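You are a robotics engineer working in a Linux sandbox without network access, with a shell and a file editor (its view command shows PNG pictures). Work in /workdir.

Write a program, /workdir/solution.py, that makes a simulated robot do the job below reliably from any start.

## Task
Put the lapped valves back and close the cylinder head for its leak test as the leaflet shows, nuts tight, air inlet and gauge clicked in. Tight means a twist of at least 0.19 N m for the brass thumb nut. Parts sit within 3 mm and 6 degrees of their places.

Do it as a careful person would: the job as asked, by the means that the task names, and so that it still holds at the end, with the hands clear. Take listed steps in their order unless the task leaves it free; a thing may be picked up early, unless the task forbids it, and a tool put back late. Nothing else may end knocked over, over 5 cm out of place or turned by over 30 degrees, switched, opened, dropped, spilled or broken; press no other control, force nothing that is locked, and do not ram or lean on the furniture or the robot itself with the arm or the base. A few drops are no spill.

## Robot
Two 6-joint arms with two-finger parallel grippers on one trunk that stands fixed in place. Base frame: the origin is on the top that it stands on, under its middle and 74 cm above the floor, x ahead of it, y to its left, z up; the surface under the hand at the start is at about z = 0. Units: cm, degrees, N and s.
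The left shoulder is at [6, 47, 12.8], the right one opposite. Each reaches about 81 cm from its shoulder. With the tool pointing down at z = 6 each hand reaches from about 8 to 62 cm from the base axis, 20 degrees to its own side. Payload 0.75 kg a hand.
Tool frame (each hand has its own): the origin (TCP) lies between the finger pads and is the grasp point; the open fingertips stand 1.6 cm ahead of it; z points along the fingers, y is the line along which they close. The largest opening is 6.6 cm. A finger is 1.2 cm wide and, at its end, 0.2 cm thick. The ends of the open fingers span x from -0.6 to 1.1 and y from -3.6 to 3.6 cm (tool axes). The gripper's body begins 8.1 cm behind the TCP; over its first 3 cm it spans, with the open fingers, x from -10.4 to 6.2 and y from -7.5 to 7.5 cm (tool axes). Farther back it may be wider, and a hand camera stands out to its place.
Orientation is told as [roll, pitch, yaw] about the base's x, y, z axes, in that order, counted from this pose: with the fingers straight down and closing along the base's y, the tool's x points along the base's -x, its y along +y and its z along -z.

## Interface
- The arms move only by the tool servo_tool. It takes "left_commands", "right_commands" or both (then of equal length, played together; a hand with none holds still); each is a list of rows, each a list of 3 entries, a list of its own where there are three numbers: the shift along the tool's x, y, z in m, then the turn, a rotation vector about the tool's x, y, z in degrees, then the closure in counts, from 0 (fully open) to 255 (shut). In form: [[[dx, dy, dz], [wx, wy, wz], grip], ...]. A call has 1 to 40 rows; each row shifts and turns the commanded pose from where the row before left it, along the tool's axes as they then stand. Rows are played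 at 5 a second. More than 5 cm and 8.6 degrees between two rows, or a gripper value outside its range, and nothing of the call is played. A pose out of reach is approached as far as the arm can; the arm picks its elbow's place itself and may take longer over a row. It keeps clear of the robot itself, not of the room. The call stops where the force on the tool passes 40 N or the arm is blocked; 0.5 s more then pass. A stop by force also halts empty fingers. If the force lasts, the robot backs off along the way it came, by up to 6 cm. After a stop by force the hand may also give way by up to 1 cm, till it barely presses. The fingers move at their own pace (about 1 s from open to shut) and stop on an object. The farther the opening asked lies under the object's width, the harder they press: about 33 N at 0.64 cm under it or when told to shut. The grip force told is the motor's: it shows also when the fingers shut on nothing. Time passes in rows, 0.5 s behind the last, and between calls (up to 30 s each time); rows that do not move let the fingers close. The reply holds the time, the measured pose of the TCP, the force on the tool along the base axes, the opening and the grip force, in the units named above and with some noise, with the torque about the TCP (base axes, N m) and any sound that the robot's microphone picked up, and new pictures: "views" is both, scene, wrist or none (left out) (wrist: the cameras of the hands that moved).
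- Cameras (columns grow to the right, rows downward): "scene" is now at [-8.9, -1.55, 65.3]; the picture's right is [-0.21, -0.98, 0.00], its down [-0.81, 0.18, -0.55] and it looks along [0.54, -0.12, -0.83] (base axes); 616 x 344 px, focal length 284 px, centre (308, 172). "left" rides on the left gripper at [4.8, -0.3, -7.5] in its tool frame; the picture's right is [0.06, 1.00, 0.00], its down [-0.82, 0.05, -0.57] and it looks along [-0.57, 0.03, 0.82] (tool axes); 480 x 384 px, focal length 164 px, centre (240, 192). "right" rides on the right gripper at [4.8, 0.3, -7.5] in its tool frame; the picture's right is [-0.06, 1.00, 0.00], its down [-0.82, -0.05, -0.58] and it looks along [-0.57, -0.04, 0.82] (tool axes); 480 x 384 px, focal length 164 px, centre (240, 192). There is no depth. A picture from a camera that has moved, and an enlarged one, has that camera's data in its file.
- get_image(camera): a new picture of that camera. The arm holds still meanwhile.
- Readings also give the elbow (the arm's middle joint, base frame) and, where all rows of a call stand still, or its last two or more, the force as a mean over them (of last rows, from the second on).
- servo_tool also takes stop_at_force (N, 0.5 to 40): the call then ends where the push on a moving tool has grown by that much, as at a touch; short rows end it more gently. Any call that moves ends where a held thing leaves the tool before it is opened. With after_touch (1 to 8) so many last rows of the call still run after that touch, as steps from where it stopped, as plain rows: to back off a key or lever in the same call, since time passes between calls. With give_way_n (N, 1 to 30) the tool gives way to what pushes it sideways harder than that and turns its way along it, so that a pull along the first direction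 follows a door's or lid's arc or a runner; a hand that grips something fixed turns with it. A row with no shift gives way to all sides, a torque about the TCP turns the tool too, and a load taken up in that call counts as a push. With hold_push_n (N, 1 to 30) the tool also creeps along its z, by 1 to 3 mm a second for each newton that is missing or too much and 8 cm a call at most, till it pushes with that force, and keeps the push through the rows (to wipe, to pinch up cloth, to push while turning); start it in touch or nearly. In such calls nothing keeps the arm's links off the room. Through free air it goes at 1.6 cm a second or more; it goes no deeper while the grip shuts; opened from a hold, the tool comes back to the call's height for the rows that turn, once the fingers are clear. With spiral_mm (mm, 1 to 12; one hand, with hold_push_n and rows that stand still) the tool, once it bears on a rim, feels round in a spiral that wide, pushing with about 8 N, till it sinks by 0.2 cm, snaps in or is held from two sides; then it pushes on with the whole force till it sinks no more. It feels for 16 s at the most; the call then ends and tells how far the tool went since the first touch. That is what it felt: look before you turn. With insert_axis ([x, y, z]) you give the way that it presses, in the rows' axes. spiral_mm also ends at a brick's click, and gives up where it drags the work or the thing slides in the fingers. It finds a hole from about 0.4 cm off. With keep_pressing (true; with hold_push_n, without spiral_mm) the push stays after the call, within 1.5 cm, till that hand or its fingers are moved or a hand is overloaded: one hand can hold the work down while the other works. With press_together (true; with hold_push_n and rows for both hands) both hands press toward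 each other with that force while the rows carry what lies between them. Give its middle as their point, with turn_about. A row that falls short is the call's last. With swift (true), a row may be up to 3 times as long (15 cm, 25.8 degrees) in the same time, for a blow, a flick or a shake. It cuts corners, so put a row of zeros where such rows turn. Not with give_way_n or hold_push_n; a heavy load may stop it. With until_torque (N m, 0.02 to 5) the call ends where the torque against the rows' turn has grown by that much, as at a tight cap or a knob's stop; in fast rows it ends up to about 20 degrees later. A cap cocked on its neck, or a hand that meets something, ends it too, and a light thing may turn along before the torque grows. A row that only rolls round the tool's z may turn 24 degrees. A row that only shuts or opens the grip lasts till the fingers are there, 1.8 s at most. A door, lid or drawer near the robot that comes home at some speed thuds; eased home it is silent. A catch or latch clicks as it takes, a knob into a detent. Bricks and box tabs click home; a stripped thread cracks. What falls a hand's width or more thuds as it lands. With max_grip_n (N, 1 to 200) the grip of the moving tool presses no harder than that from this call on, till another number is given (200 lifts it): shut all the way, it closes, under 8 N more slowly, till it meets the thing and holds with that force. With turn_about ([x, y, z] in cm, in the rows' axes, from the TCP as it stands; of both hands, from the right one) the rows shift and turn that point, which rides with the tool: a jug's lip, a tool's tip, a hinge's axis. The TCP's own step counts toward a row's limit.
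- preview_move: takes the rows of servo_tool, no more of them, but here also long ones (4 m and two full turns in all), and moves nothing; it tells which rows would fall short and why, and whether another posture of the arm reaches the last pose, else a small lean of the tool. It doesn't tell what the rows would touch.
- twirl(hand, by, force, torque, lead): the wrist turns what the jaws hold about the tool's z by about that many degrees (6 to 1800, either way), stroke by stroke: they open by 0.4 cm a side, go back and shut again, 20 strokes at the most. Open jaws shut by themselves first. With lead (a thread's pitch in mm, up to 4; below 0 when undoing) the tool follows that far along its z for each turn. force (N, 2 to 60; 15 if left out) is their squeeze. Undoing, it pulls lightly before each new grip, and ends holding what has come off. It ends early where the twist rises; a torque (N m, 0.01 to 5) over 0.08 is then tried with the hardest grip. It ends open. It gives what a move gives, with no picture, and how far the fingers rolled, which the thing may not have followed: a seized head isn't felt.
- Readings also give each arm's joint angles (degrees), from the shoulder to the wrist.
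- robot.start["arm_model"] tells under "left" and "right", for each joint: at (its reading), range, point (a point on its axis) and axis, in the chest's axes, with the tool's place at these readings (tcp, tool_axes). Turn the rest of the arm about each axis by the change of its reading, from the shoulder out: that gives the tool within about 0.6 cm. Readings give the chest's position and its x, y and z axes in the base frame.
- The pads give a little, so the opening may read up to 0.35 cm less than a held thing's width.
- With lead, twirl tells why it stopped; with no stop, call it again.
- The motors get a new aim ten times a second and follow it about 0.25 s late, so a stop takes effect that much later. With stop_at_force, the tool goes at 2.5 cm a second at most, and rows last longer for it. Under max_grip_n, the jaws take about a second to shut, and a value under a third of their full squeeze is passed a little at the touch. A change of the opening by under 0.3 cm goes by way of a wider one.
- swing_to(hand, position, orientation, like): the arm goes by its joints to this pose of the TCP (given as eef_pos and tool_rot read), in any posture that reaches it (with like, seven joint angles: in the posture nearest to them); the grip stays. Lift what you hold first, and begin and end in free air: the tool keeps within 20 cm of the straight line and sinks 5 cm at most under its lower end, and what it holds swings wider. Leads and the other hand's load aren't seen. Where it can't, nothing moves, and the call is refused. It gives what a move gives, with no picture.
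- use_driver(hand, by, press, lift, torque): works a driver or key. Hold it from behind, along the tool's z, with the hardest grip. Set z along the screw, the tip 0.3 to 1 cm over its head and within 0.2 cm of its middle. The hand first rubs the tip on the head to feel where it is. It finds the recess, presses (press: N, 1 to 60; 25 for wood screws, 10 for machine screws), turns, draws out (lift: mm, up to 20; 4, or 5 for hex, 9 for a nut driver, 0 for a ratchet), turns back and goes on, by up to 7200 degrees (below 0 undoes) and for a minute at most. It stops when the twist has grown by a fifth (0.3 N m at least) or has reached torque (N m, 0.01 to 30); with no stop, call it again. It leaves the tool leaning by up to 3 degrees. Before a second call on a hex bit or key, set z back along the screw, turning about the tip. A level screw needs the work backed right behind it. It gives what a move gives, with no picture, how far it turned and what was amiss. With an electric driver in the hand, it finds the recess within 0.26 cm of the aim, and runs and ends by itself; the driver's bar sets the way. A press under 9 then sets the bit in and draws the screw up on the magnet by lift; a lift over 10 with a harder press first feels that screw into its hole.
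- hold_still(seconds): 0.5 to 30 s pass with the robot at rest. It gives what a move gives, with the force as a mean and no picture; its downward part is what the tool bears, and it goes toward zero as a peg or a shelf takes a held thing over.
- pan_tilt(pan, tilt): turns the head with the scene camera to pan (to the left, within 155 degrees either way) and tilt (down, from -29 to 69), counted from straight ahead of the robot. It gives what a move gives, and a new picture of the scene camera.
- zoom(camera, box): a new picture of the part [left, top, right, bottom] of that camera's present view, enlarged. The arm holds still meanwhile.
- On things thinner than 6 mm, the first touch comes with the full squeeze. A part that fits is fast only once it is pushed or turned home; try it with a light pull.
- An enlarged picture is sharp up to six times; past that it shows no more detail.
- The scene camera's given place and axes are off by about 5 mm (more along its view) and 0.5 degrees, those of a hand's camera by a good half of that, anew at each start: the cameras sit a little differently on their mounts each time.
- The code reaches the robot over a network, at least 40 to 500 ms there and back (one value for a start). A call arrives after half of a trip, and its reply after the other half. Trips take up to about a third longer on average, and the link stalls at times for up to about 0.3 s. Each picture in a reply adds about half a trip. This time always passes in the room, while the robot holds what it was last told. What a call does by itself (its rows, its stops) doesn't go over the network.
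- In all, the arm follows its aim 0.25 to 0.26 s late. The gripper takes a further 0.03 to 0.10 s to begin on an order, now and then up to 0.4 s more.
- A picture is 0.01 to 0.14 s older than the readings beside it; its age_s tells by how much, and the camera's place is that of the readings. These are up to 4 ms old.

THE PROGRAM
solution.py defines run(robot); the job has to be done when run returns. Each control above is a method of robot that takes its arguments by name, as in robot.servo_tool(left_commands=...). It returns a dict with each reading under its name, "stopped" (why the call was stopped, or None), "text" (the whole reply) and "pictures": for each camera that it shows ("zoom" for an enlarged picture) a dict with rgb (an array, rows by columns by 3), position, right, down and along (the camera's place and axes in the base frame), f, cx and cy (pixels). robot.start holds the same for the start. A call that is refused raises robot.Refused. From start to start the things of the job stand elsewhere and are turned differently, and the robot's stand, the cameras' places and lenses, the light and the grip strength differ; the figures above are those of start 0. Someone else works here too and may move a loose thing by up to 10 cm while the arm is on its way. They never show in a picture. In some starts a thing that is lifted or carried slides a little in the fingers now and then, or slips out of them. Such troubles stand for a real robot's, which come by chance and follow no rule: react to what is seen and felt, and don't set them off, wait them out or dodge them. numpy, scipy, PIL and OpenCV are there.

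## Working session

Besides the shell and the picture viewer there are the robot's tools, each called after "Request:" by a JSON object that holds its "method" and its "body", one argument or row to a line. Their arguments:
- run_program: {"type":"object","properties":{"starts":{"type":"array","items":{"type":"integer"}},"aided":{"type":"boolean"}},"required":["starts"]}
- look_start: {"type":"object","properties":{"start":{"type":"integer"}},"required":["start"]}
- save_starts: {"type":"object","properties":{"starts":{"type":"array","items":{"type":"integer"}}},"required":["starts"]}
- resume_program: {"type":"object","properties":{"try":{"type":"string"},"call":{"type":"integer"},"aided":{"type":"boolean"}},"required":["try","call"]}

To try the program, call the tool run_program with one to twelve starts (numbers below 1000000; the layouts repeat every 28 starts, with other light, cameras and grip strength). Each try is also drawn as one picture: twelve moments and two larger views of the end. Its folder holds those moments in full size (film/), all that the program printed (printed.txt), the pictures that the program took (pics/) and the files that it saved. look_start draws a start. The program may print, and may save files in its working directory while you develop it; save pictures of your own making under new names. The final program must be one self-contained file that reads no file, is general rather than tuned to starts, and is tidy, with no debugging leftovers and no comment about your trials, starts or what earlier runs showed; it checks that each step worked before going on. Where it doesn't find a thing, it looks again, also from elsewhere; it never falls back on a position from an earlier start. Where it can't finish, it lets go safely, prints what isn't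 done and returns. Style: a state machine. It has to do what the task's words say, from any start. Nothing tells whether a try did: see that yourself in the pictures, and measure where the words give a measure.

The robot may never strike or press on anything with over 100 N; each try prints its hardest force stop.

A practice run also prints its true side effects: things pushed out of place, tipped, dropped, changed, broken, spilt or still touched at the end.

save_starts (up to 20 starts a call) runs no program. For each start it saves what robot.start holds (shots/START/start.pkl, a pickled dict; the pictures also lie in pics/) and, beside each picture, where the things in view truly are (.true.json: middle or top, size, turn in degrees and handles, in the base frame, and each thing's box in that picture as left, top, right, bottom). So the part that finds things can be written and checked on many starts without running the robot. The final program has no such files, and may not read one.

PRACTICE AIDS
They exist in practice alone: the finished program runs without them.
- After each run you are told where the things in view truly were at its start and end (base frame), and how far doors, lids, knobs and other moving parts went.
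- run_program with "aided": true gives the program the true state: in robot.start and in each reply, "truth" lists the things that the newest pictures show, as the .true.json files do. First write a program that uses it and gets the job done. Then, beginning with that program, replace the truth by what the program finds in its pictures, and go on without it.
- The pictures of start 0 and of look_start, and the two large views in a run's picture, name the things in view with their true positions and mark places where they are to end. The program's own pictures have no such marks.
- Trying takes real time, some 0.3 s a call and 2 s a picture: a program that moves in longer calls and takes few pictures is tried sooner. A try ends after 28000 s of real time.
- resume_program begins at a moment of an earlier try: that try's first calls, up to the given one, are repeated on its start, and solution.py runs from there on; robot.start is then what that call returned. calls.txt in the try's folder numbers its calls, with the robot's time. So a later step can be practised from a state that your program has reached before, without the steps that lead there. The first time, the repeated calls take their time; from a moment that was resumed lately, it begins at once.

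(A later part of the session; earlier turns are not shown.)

```bash
cd /workdir; ls; wc -l src/*.py
```

```text
__pycache__
dev
pics
runs
shots
solution.py
src
start0
v
   88 src/10_geometry.py
  203 src/20_arm.py
  177 src/30_edges.py
  170 src/35_shapes.py
   66 src/40_models.py
   49 src/45_gripper.py
   83 src/50_kinds.py
   90 src/55_bench.py
  125 src/60_sight.py
  101 src/65_survey.py
   55 src/70_find.py
   96 src/80_plan.py
 1303 total
```

```bash
cd /workdir; cat src/10_geometry.py src/20_arm.py
```

```text
import itertools

import cv2
import numpy as np
from scipy.optimize import least_squares
from scipy.spatial.transform import Rotation

# --------------------------------------------------------------------------------------------
# Geometry. Lengths are in cm, angles in degrees; a pose is a 4 x 4 matrix.
# --------------------------------------------------------------------------------------------

EX, EY, EZ = np.eye(3)
TOOL_DOWN = np.diag([-1.0, 1.0, -1.0])


def unit(v):
    v = np.asarray(v, float)
    return v / np.maximum(np.linalg.norm(v, axis=-1, keepdims=True), 1e-12)


def turn(vector):
    """Rotation matrix of a rotation vector."""
    return cv2.Rodrigues(np.radians(np.asarray(vector, float)))[0]


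def turn_of(matrix):
    """Rotation vector of a rotation matrix."""
    return Rotation.from_matrix(matrix[:3, :3]).as_rotvec(degrees=True)


def turn_between(a, b):
    """Smallest rotation that takes direction a to direction b."""
    axis = np.cross(unit(a), unit(b))
    if np.linalg.norm(axis) < 1e-9:
        axis = np.cross(a, EX if abs(unit(a)[0]) < 0.9 else EY)
    return turn(unit(axis) * angle_between(a, b))


def angle_between(a, b):
    return float(np.degrees(np.arccos(np.clip(unit(a) @ unit(b), -1, 1))))


def wrap(angle):
    return (angle + 180.0) % 360.0 - 180.0


def heading(v):
    return float(np.degrees(np.arctan2(v[1], v[0])))


def level(angle):
    """Level direction with this heading."""
    return np.array([np.cos(np.radians(angle)), np.sin(np.radians(angle)), 0.0])


def pose(position=(0, 0, 0), rotation=None):
    result = np.eye(4)
    result[:3, 3] = position
    if rotation is not None:
        result[:3, :3] = rotation
    return result


def inverse(a):
    return pose(-a[:3, :3].T @ a[:3, 3], a[:3, :3].T)


def apply(a, points):
    return np.asarray(points, float) @ a[:3, :3].T + a[:3, 3]


def shifted(a, shift):
    return pose(shift) @ a


def nudged(a, step):
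    """The pose moved by step[:3] and turned by step[3:], both along its own axes."""
    return a @ pose(step[:3], turn(step[3:]))


def difference(a, b):
    """The step that nudges pose a into pose b."""
    d = inverse(a) @ b
    return np.r_[d[:3, 3], turn_of(d)]


def flat(x, y, z, yaw):
    return pose([x, y, z], turn(EZ * yaw))
# --------------------------------------------------------------------------------------------
# The arms
# --------------------------------------------------------------------------------------------

SHOULDERS = {"left": np.array([6.0, 47.0, 12.8]), "right": np.array([6.0, -47.0, 12.8])}
MOUNTS = {"left": pose([4.752, -0.277, -7.449], turn([-28.081, -26.451, 83.616])),
          "right": pose([4.745, 0.293, -7.526], turn([-26.878, -28.518, 90.198]))}
UPPER_ARM, FOREARM, WRIST_TO_TCP = np.array([6.0, 0.0, 30.0]), 30.0, 19.974
JOINT_RANGE = np.array([[-170, -100, 14, -170, 12, -170], [170, 66, 172, 170, 122, 170]], float)
FULL_GAP = 6.6


def forward(side, q):
    """Tool pose for the six joint angles."""
    upper = turn(EZ * q[0]) @ turn(EY * q[1])
    fore = upper @ turn(EY * q[2])
    tool = fore @ turn(EZ * q[3]) @ turn(EY * q[4]) @ turn(EZ * q[5])
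    return pose(SHOULDERS[side] + upper @ UPPER_ARM + fore[:, 2] * FOREARM + tool[:, 2] * WRIST_TO_TCP, tool)


def backward(side, tool):
    """Joint angles for a tool pose; a wrist out of reach gives the stretched arm."""
    wrist = tool[:3, 3] - tool[:3, 2] * WRIST_TO_TCP - SHOULDERS[side]
    out, upper = np.hypot(wrist[0], wrist[1]), np.linalg.norm(UPPER_ARM)
    bend = np.arccos(np.clip((wrist @ wrist - upper ** 2 - FOREARM ** 2) / (2 * upper * FOREARM), -1, 1))
    lean = np.arctan2(out, wrist[2]) - np.arctan2(FOREARM * np.sin(bend), upper + FOREARM * np.cos(bend))
    crook = np.arctan2(UPPER_ARM[0], UPPER_ARM[2])
    q = np.degrees([np.arctan2(wrist[1], wrist[0]), lean - crook, bend + crook])
    m = (turn(EZ * q[0]) @ turn(EY * (q[1] + q[2]))).T @ tool[:3, :3]
    return np.r_[q, np.degrees([np.arctan2(m[1, 2], m[0, 2]), np.arccos(np.clip(m[2, 2], -1, 1)),
                                np.arctan2(m[2, 1], -m[2, 0])])]


def joint_margin(q):
    """Degrees left to the nearest limit; below 0 the pose is out of reach."""
    return float(min((q - JOINT_RANGE[0]).min(), (JOINT_RANGE[1] - q).min()))


def read_pose(reply, side):
    rotation = Rotation.from_euler("xyz", reply[side + "_tool_rot"], degrees=True).as_matrix()
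    return pose(reply[side + "_eef_pos"], rotation @ TOOL_DOWN)


class Hand:
    """One arm. Poses are true ones: the readings are corrected by what calibration has found.

    Each joint sticks till its command leads by a certain lag. The lag's middle and half width
    are learnt from every move and added to the commands.
    """

    def __init__(self, robot, side):
        self.robot, self.side = robot, side
        self.errors = np.zeros(19)
        self.grip = 0
        self.reply = robot.start
        self.q = backward(side, read_pose(robot.start, side))
        self.command = self.q.copy()
        self.lag = np.array([[0.0, -0.7, -0.45, 0.0, 0.0, 0.0], [0.2, 0.6, 0.45, 0.3, 0.25, 0.3]]).T
        self.lag_doubt = np.array([np.diag([0.3, 0.5]) ** 2 * w ** 2 for w in self.lag[:, 1]])
        self.way = np.zeros(6)

    def true_joints(self, q, errors=None):
        errors = self.errors if errors is None else errors
        upper, fore = np.sin(np.radians([q[1] + 11.3, q[1] + q[2]]))
        tool = np.sin(np.radians(q[1] + q[2] + q[4]))
        sag = np.array([0, errors[6] * upper + errors[7] * fore, errors[8] * fore, 0, errors[9] * tool, 0])
        return q + errors[:6] + sag

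    def links(self, q):
        """Points along the upper arm and the forearm."""
        q = self.true_joints(q)
        upper = turn(EZ * q[0]) @ turn(EY * q[1])
        shoulder = SHOULDERS[self.side] + self.errors[16:]
        elbow = shoulder + upper @ UPPER_ARM
        wrist = elbow + upper @ turn(EY * q[2])[:, 2] * FOREARM
        return np.vstack([np.linspace(shoulder, elbow, 9)[3:], np.linspace(elbow, wrist, 12)])

    def joints_for(self, tool):
        wanted = backward(self.side, shifted(tool, -self.errors[16:]))
        q = wanted
        for _ in range(3):
            q = q + wanted - self.true_joints(q)
        return q

    def mount(self, errors=None):
        return nudged(MOUNTS[self.side], (self.errors if errors is None else errors)[10:16])

    def picture_joints(self, picture):
        return backward(self.side, camera_pose(picture) @ inverse(MOUNTS[self.side]))

    def tool_at(self, q, errors=None):
        errors = self.errors if errors is None else errors
        return shifted(forward(self.side, self.true_joints(q, errors)), errors[16:])

    @property
    def tool(self):
        return self.tool_at(self.q)

    @property
    def gap(self):
        return self.reply[self.side + "_finger_gap"]

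    @property
    def force(self):
        return np.array(self.reply[self.side + "_force"])

    def note(self, reply, learn=True):
        q = backward(self.side, read_pose(reply, self.side))
        moved = q - self.q
        self.reply, self.q = reply, q
        if not learn:
            return
        for j in range(6):
            self.lag_doubt[j, 0, 0] += (0.01 * np.abs(moved[1:3]).sum() * self.lag[j, 1]) ** 2 + 1e-4
            if moved[j] * self.way[j] > 0.12:
                h = np.array([1.0, self.way[j]])
                gain = self.lag_doubt[j] @ h / (h @ self.lag_doubt[j] @ h + 0.1 ** 2)
                self.lag[j] += gain * (self.command[j] - q[j] - h @ self.lag[j])
                self.lag_doubt[j] -= np.outer(gain, h @ self.lag_doubt[j])

    def lose_track(self):
        """After a call that moved the command by itself, take it to lie where the arm rests."""
        self.command = self.q + self.lag[:, 0]
        self.lag_doubt[:, 0, 0] += self.lag[:, 1] ** 2

    def play(self, commands, learn=True, **options):
        """Send joint commands as rows. Returns whether all of them were played."""
        rows, reached = [], []
        for q in commands:
            start = reached[-1] if reached else self.command
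            step = difference(forward(self.side, start), forward(self.side, q))
            parts = int(max(np.linalg.norm(step[:3]) / 4.5, np.linalg.norm(step[3:]) / 7.8)) + 1
            for k in range(1, parts + 1):
                here = start + (q - start) * k / parts
                step = difference(forward(self.side, reached[-1] if reached else start), forward(self.side, here))
                rows.append([(step[:3] / 100).tolist(), step[3:].tolist(), int(self.grip)])
                reached.append(here)
        for first in range(0, len(rows), 40):
            reply = self.robot.servo_tool(**{self.side + "_commands": rows[first:first + 40]}, **options)
            self.command = reached[first:first + 40][-1]
            cut_short = reply["stopped"] or "out of reach" in reply["text"]
            self.note(reply, learn and not cut_short)
            if cut_short:
                self.lose_track()
                return False
        return True

    def follow(self, path, **options):
        """Follow joint angles, leading each joint by its lag in the way that it has to go."""
        commands, before, lead = [], self.q, self.command - self.q
        self.way = np.zeros(6)
        for q in path:
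            going = np.abs(q - before) > 0.05
            self.way = np.where(going, np.sign(q - before), self.way)
            lead = np.where(going, self.lag[:, 0] + self.way * self.lag[:, 1], lead)
            before = np.where(going, q, before)
            commands.append(before + lead)
        return self.play(commands, **options)

    def line(self, target, speed=2.5, **options):
        """Move straight to a pose, by so many cm a row."""
        start = self.tool
        step = difference(start, target)
        count = int(max(np.linalg.norm(step[:3]) / speed, np.linalg.norm(step[3:]) / (2.5 * speed))) + 1
        return self.follow([self.joints_for(nudged(start, step * k / count)) for k in range(1, count + 1)], **options)

    def slopes(self, point):
        """How far a point of the tool goes for a degree of each joint."""
        here = apply(self.tool, point)
        return np.array([apply(self.tool_at(self.q + 0.1 * step), point) - here for step in np.eye(6)]).T / 0.1

    def inch(self, change, **options):
        """Turn some joints a little; the others are left to stick where they are."""
        way = np.sign(change)
        fresh = self.q + change + self.lag[:, 0] + 0.85 * way * self.lag[:, 1]
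        onward = self.command + change
        command = np.where(way == 0, self.command, np.where(way == self.way, onward, fresh))
        self.way = np.where(way == 0, self.way, way)
        return self.play([command], **options)

    def trim(self, point, goal, within, axes=(0, 1), tries=10):
        """Bring a point of the tool to a goal along these base axes, with one joint for each.

        The joints move in jerks of about a millimetre, so it may take several tries.
        """
        axes = list(axes)
        for _ in range(tries):
            error = (goal - apply(self.tool, point))[axes]
            if np.linalg.norm(error) <= within:
                break
            slopes = self.slopes(point)[axes]
            choices = [[0, 4], [0, 2], [0, 1]] if len(axes) == 2 else [[0, 1, 4], [0, 1, 2]]
            joints = next((c for c in choices if np.linalg.svd(slopes[:, c])[1][-1] > 0.17), choices[-1])
            change = np.zeros(6)
            change[joints] = np.linalg.lstsq(slopes[:, joints], error, rcond=0.05)[0]
            change *= np.abs(change) * np.linalg.norm(slopes, axis=0) > 0.55 * within
            if not self.inch(change):
                break
        return float(np.linalg.norm((goal - apply(self.tool, point))[axes]))

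    def set_gap(self, gap, **options):
        self.grip = int(np.clip(round(255 * (1 - gap / FULL_GAP) + 2), 0, 255)) if gap < FULL_GAP else 0
        return self.play([self.command], learn=False, **options)
```

```bash
cd /workdir; cat src/30_edges.py src/35_shapes.py
```

```text
# --------------------------------------------------------------------------------------------
# Pictures, and the fitting of a shape's edges to them
# --------------------------------------------------------------------------------------------


class View:
    """A picture with its camera's pose in the frame in which things are to be measured."""

    BINS = 8

    def __init__(self, picture, camera=None, hidden=None):
        self.rgb = picture["rgb"]
        self.f = picture["f"]
        self.centre = np.array([picture["cx"], picture["cy"]]) - 0.5
        self.size = np.array(self.rgb.shape[1::-1])
        self.camera = camera_pose(picture) if camera is None else camera
        self.lab = cv2.cvtColor(self.rgb.astype(np.float32) / 255, cv2.COLOR_RGB2Lab)
        smooth = cv2.GaussianBlur(self.lab, (0, 0), 1.0)
        self.dx = cv2.Scharr(smooth, -1, 1, 0, scale=1 / 32)
        self.dy = cv2.Scharr(smooth, -1, 0, 1, scale=1 / 32)
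        self.hidden = np.zeros(self.rgb.shape[:2], np.uint8) if hidden is None else hidden
        self.energy = np.sqrt((self.dx ** 2 + self.dy ** 2).sum(-1))
        self.grain = max(float(np.percentile(np.r_[self.energy[self.hidden == 0][::7], 1.0], 30)), 0.1)
        self.hidden[[0, 1, -2, -1]] = self.hidden[:, [0, 1, -2, -1]] = 1
        self.responses, self.tints = {}, {}

    @property
    def eye(self):
        return self.camera[:3, 3]

    def project(self, points):
        local = (np.asarray(points, float) - self.eye) @ self.camera[:3, :3]
        return self.f * local[..., :2] / np.maximum(local[..., 2:], 0.1) + self.centre

    def rays(self, pixels):
        local = (np.asarray(pixels, float) - self.centre) / self.f
        return unit(np.concatenate([local, np.ones_like(local[..., :1])], -1) @ self.camera[:3, :3].T)

    def on_plane(self, pixels, z):
        rays = self.rays(pixels)
        return self.eye + rays * (z - self.eye[2]) / np.minimum(rays[..., 2:], -0.05)

    def scale_at(self, point):
        """Pixels per cm."""
        return self.f / max((point - self.eye) @ self.camera[:3, 2], 1.0)

    def cover(self, mask, points, margin):
        """Mark in a mask what lies behind the convex body with these corners."""
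        hull = cv2.convexHull(np.round(self.project(points)).clip(-20000, 20000).astype(np.int32))
        cv2.fillConvexPoly(mask, hull, 1)
        cv2.polylines(mask, [hull], True, 1, 2 * int(margin) + 1)

    def hide(self, points, margin=3):
        self.cover(self.hidden, points, margin)

    def lookup(self, image, pixels):
        at = np.clip(np.rint(pixels), 0, self.size - 1).astype(int)
        return image[at[..., 1], at[..., 0]]

    def shows(self, pixels):
        return self.lookup(self.hidden, pixels) == 0

    def response(self, slack):
        """For each direction and pixel, how well an edge within slack pixels has that normal."""
        slack = int(round(slack))
        if slack not in self.responses:
            xx, yy, xy = (self.dx ** 2).sum(-1), (self.dy ** 2).sum(-1), (self.dx * self.dy).sum(-1)
            strength = (xx + yy) / (xx + yy + (4 * self.grain) ** 2) * (self.hidden == 0)
            normal = 0.5 * np.arctan2(2 * xy, xx - yy)
            disc = cv2.getStructuringElement(cv2.MORPH_ELLIPSE, (2 * slack + 1, 2 * slack + 1))
            layers = [cv2.dilate((strength * np.cos(normal - np.pi * k / self.BINS) ** 16).astype(np.float32), disc)
                      for k in range(self.BINS)]
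            layers = [layer - cv2.blur(layer, (8 * slack + 17,) * 2) for layer in layers]
            self.responses[slack] = np.stack(layers, -1) * (self.hidden == 0)[..., None]
        return self.responses[slack]

    def find_edges(self, pixels, normals, signs, reach):
        """Offset of the likeliest edge along each normal, and its weight from 0 to 1."""
        steps = np.arange(-np.ceil(reach) - 1, np.ceil(reach) + 1.1, dtype=np.float32)
        at = (pixels[:, None] + steps[None, :, None] * normals[:, None]).astype(np.float32)
        dx, dy = (cv2.remap(d, at[..., 0], at[..., 1], cv2.INTER_LINEAR) for d in (self.dx, self.dy))
        across = dx * normals[:, None, :1] + dy * normals[:, None, 1:]
        power = (across ** 2).sum(-1)
        height = np.sqrt(power)
        quality = (power / ((dx ** 2 + dy ** 2).sum(-1) + 1e-9)) ** 4 * power / (power + (4 * self.grain) ** 2)
        quality *= (across[..., 0] * signs[:, None] >= 0) * self.shows(at)
        peak = (height[:, 1:-1] >= height[:, :-2]) & (height[:, 1:-1] > height[:, 2:])
        merit = (quality * height ** 0.3 * np.exp(-(steps / reach) ** 2))[:, 1:-1] * peak
        row, best = np.arange(len(pixels)), merit.argmax(1) + 1
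        before, top, after = height[row, best - 1], height[row, best], height[row, best + 1]
        fraction = np.clip(0.5 * (after - before) / np.maximum(2 * top - before - after, 1e-6), -0.5, 0.5)
        return steps[best] + fraction, quality[row, best] * (merit.max(1) > 0)


def camera_pose(picture):
    axes = np.array([picture["right"], picture["down"], picture["along"]]).T
    return pose(picture["position"], Rotation.from_matrix(axes).as_matrix())


def outline(shape, placed, view):
    """The edges of a placed shape that the view can show: points, pixels, normals and signs."""
    points, tangents, signs = shape.edges(apply(inverse(placed), view.eye))
    world = apply(placed, points)
    pixels = view.project(world)
    along = view.project(apply(placed, points + 0.01 * tangents)) - pixels
    keep = view.shows(pixels) & (np.linalg.norm(along, axis=1) > 1e-3 * view.scale_at(placed[:3, 3]))
    normals = unit(along[keep]) @ [[0.0, 1.0], [-1.0, 0.0]]
    return points[keep], pixels[keep], normals, signs[keep]


def edge_terms(shape, placed, view, reach):
    """Offsets of the picture's edges, their weights, and how a nudge of the shape moves them."""
    points, pixels, normals, signs = outline(shape, placed, view)
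    if len(points) == 0:
        return np.zeros(0), np.zeros(0), np.zeros((0, 6))
    offsets, weights = view.find_edges(pixels, normals, signs, reach)
    to_camera = inverse(view.camera) @ placed
    local = apply(to_camera, points)
    depth = np.maximum(local[:, 2:], 0.1)
    slope = np.hstack([normals, -(normals * local[:, :2]).sum(1, keepdims=True) / depth]) * view.f / depth
    slope = slope @ to_camera[:3, :3]
    return offsets, weights, np.hstack([slope, np.radians(np.cross(points, slope))])


def leeway(shift, twist, frame=None):
    """Stiffness that holds a pose within these spreads along and about the axes of a frame on it."""
    frame = pose() if frame is None else frame
    into = frame[:3, :3].T
    lever = into @ np.radians(np.cross(np.eye(3), frame[:3, 3])).T
    scaled = np.block([[into, lever], [np.zeros((3, 3)), into]])
    scaled /= np.r_[np.broadcast_to(shift, 3), np.broadcast_to(twist, 3)][:, None]
    return scaled.T @ scaled


def fit(shape, guess, views, stiffness, reaches=(8, 6, 4, 3, 2.5, 2, 2), expected=None):
    """Move the shape till its edges lie on those of the pictures.

    The stiffness ties it to the expected pose (by default the guess). Returns the pose and the
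    share of edges that were found on it.
    """
    expected = guess if expected is None else expected
    placed, share = guess, 0.0
    for reach in reaches:
        terms = [edge_terms(shape, placed, view, reach) for view in views]
        offsets, weights, slopes = (np.concatenate(part) for part in zip(*terms))
        if len(offsets) < 12:
            return placed, 0.0
        pull, step = stiffness @ difference(placed, expected), np.zeros(6)
        independent = min(1.0, 25 * len(views) / len(offsets))
        for width in (0.6 * reach, 0.4 * reach, 0.3 * reach):
            misfit = offsets - slopes @ step
            trust = independent * weights / (1 + (misfit / width) ** 2) ** 2 / (0.3 + 0.5 * width ** 2)
            step = np.linalg.solve(slopes.T @ (trust[:, None] * slopes) + stiffness, slopes.T @ (trust * offsets) + pull)
        placed = nudged(placed, step)
        share = float(np.mean(weights * np.exp(-((offsets - slopes @ step) / 1.5) ** 2)))
    return placed, share


def sweep(shape, placed, view, radius, slack, count=1):
    """Slide the shape's outline over the picture; the best matches as (score, pose)."""
    _, pixels, normals, _ = outline(shape, placed, view)
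    if len(pixels) < 12:
        return []
    pixels, normals = pixels[::len(pixels) // 160 + 1], normals[::len(normals) // 160 + 1]
    bins = np.rint(np.arctan2(normals[:, 1], normals[:, 0]) * View.BINS / np.pi).astype(int) % View.BINS
    radius, stride = int(radius), max(int(slack), 1)
    response = np.pad(view.response(slack), ((radius, radius), (radius, radius), (0, 0)))
    span = 2 * radius + 1
    scores = sum(response[y:y + span:stride, x:x + span:stride, k]
                 for (x, y), k in zip(np.rint(pixels).astype(int), bins)) / len(pixels)
    middle, found = pixels.mean(0), []
    for _ in range(count):
        y, x = np.unravel_index(scores.argmax(), scores.shape)
        swing = turn_between(view.rays(middle), view.rays(middle + np.array([x, y]) * stride - radius))
        found.append((float(scores[y, x]), pose(view.eye, swing) @ shifted(placed, -view.eye)))
        scores[max(y - 2, 0):y + 3, max(x - 2, 0):x + 3] = -1
    return found
# --------------------------------------------------------------------------------------------
# Shapes. edges(eye) gives points, tangents and signs (1: darker on the tangent's left, 0: either)
# of what an eye can see; blocks(points, eye) tells which points the shape hides from it.
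# --------------------------------------------------------------------------------------------


def ring(centre, radius, sign=0, pitch=0.2):
    count = max(int(2 * np.pi * radius / pitch), 12)
    angles = (np.arange(count) + 0.5) * 2 * np.pi / count
    out = np.c_[np.cos(angles), np.sin(angles), np.zeros(count)]
    return np.asarray(centre) + radius * out, np.cross(EZ, out), np.full(count, sign)


def stroke(a, b, sign=0, pitch=0.2, trim=0.0, count=None):
    a, b = np.asarray(a, float), np.asarray(b, float)
    way = unit(b - a)
    a, b = a + trim * way, b - trim * way
    count = count or max(int(np.linalg.norm(b - a) / pitch + 0.5), 1)
    return a + (b - a) * (np.arange(count)[:, None] + 0.5) / count, np.tile(way, (count, 1)), np.full(count, sign)


def joined(pieces):
    return tuple(np.concatenate(column) for column in zip(*pieces))


def chosen(piece, keep):
    return tuple(column[keep] for column in piece)


class Lathe:
    """A turned body: (radius, height) up its z axis, and the rims that show as (radius, height[, sign])."""

    def __init__(self, profile, rims, pitch=0.15):
        self.radii, self.heights = np.array(profile, float).T
        self.rims = joined([ring([0, 0, z], r, *sign, pitch=pitch) for r, z, *sign in rims])
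        self.pitch = pitch

    def radius(self, z):
        return np.interp(z, self.heights, self.radii, left=-1, right=-1)

    def flanks(self, eye):
        out, pieces = max(np.hypot(eye[0], eye[1]), 1e-6), []
        for r0, z0, r1, z1 in zip(self.radii, self.heights, self.radii[1:], self.heights[1:]):
            if z1 - z0 < 0.12:
                continue
            cosine = (r0 + (r1 - r0) / (z1 - z0) * (eye[2] - z0)) / out
            for side in (1, -1) if abs(cosine) < 0.95 else ():
                way = level(heading(eye) + side * np.degrees(np.arccos(cosine)))
                pieces.append(stroke(way * r0 + EZ * z0, way * r1 + EZ * z1, count=int((z1 - z0) / self.pitch) + 1))
        return pieces

    def edges(self, eye):
        piece = joined([self.rims] + self.flanks(eye))
        return chosen(piece, ~self.blocks(piece[0], eye))

    def blocks(self, points, eye, skin=0.025):
        way = eye - points
        levels = np.r_[self.heights[:-1] + skin, self.heights[1:] - skin]
        nearest = -(points[:, :2] * way[:, :2]).sum(1) / np.maximum((way[:, :2] ** 2).sum(1), 1e-9)
        rise = np.where(np.abs(way[:, 2:]) < 1e-6, 1e-6, way[:, 2:])
        t = np.c_[(levels - points[:, 2:]) / rise, nearest]
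        at = points[:, None] + t[..., None] * way[:, None]
        radius = np.minimum(self.radius(at[..., 2] - 0.9 * skin), self.radius(at[..., 2] + 0.9 * skin))
        return ((np.hypot(at[..., 0], at[..., 1]) < radius - skin) & (t > 0) & (t < 1)).any(1)

    def distance(self, points):
        """Distance of points from the body, below 0 inside."""
        r, z = np.hypot(points[:, 0], points[:, 1])[:, None], points[:, 2:]
        wide = np.maximum(self.radii[:-1], self.radii[1:])[np.diff(self.heights) > 0.02]
        low, high = (h[np.diff(self.heights) > 0.02] for h in (self.heights[:-1], self.heights[1:]))
        return corner_distance(r - wide, np.maximum(low - z, z - high)).min(1)

    def hulls(self):
        """Corners of convex bodies that together make up this one."""
        angles = np.arange(12) * np.pi / 6
        hoops = [np.c_[r * np.cos(angles), r * np.sin(angles), np.full(12, z)] for r, z in zip(self.radii, self.heights)]
        return [np.vstack(pair) for pair in zip(hoops, hoops[1:])]


def corner_distance(a, b):
    """Distance from the region where both distances are below 0."""
    return np.hypot(np.maximum(a, 0), np.maximum(b, 0)) + np.minimum(np.maximum(a, b), 0)


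class Slab:
    """A convex outline (counterclockwise) between two heights, with round holes (x, y, radius)."""

    def __init__(self, corners, low, high, holes=(), trim=0.0, pitch=0.3, hole_sign=0):
        self.corners, self.low, self.high, self.holes = np.array(corners, float), low, high, holes
        ends = np.roll(self.corners, -1, 0)
        self.outward = unit(ends - self.corners) @ [[0.0, -1.0], [1.0, 0.0]]
        self.limits = (self.outward * self.corners).sum(1)
        self.top, self.bottom = (
            joined([stroke([*a, z], [*b, z], pitch=pitch, trim=trim) for a, b in zip(self.corners, ends)])
            for z in (high, low))
        self.top = joined([self.top] + [ring([x, y, high], r, hole_sign, 0.7 * pitch) for x, y, r in holes])

    def edges(self, eye):
        points, tangents, _ = self.bottom
        way = unit(eye - points)
        walls = (np.cross(tangents, EZ) * way).sum(1) * (self.high - self.low)
        return joined([self.top, chosen(self.bottom, walls > 0.12)])

    def across(self, points):
        distance = (points[..., :2] @ self.outward.T - self.limits).max(-1)
        for x, y, r in self.holes:
            distance = np.maximum(distance, r - np.hypot(points[..., 0] - x, points[..., 1] - y))
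        return distance

    def blocks(self, points, eye, skin=0.025):
        way = eye - points
        rise = np.where(np.abs(way[:, 2:]) < 1e-6, 1e-6, way[:, 2:])
        t = (np.linspace(self.low + skin, self.high, 2 + int(self.high - self.low)) - points[:, 2:]) / rise
        return ((self.across(points[:, None] + t[..., None] * way[:, None]) < -skin) & (t > 1e-4) & (t < 1)).any(1)

    def distance(self, points):
        return corner_distance(self.across(points), np.maximum(self.low - points[:, 2], points[:, 2] - self.high))

    def hulls(self):
        return [np.vstack([np.c_[self.corners, np.full(len(self.corners), z)] for z in (self.low, self.high)])]


def box(x0, x1, y0, y1, low, high, **options):
    return Slab([[x0, y0], [x1, y0], [x1, y1], [x0, y1]], low, high, **options)


class Lines:
    """Edges that hide nothing."""

    def __init__(self, pieces):
        self.piece = joined(pieces)

    def edges(self, eye):
        return self.piece

    def blocks(self, points, eye):
        return np.zeros(len(points), bool)

    def distance(self, points):
        return np.full(len(points), np.inf)

    def hulls(self):
        return []


class Group:
    """Shapes, each with its pose, that hide one another. The screens hide but show no edges."""

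    def __init__(self, members, screens=()):
        self.members = [m if isinstance(m, tuple) else (m, pose()) for m in members]
        self.bodies = self.members + [m if isinstance(m, tuple) else (m, pose()) for m in screens]
        self.into = [inverse(placed) for _, placed in self.bodies]

    def edges(self, eye):
        pieces = []
        for (shape, placed), into in zip(self.members, self.into):
            points, tangents, signs = shape.edges(apply(into, eye))
            pieces.append((apply(placed, points), tangents @ placed[:3, :3].T, signs))
        piece = joined(pieces)
        return chosen(piece, ~self.blocks(piece[0], eye))

    def blocks(self, points, eye):
        return np.any([shape.blocks(apply(into, points), apply(into, eye))
                       for (shape, _), into in zip(self.bodies, self.into)], 0)

    def distance(self, points):
        return np.min([shape.distance(apply(into, points)) for (shape, _), into in zip(self.bodies, self.into)], 0)

    def hulls(self):
        return [apply(placed, hull) for shape, placed in self.bodies for hull in shape.hulls()]
```

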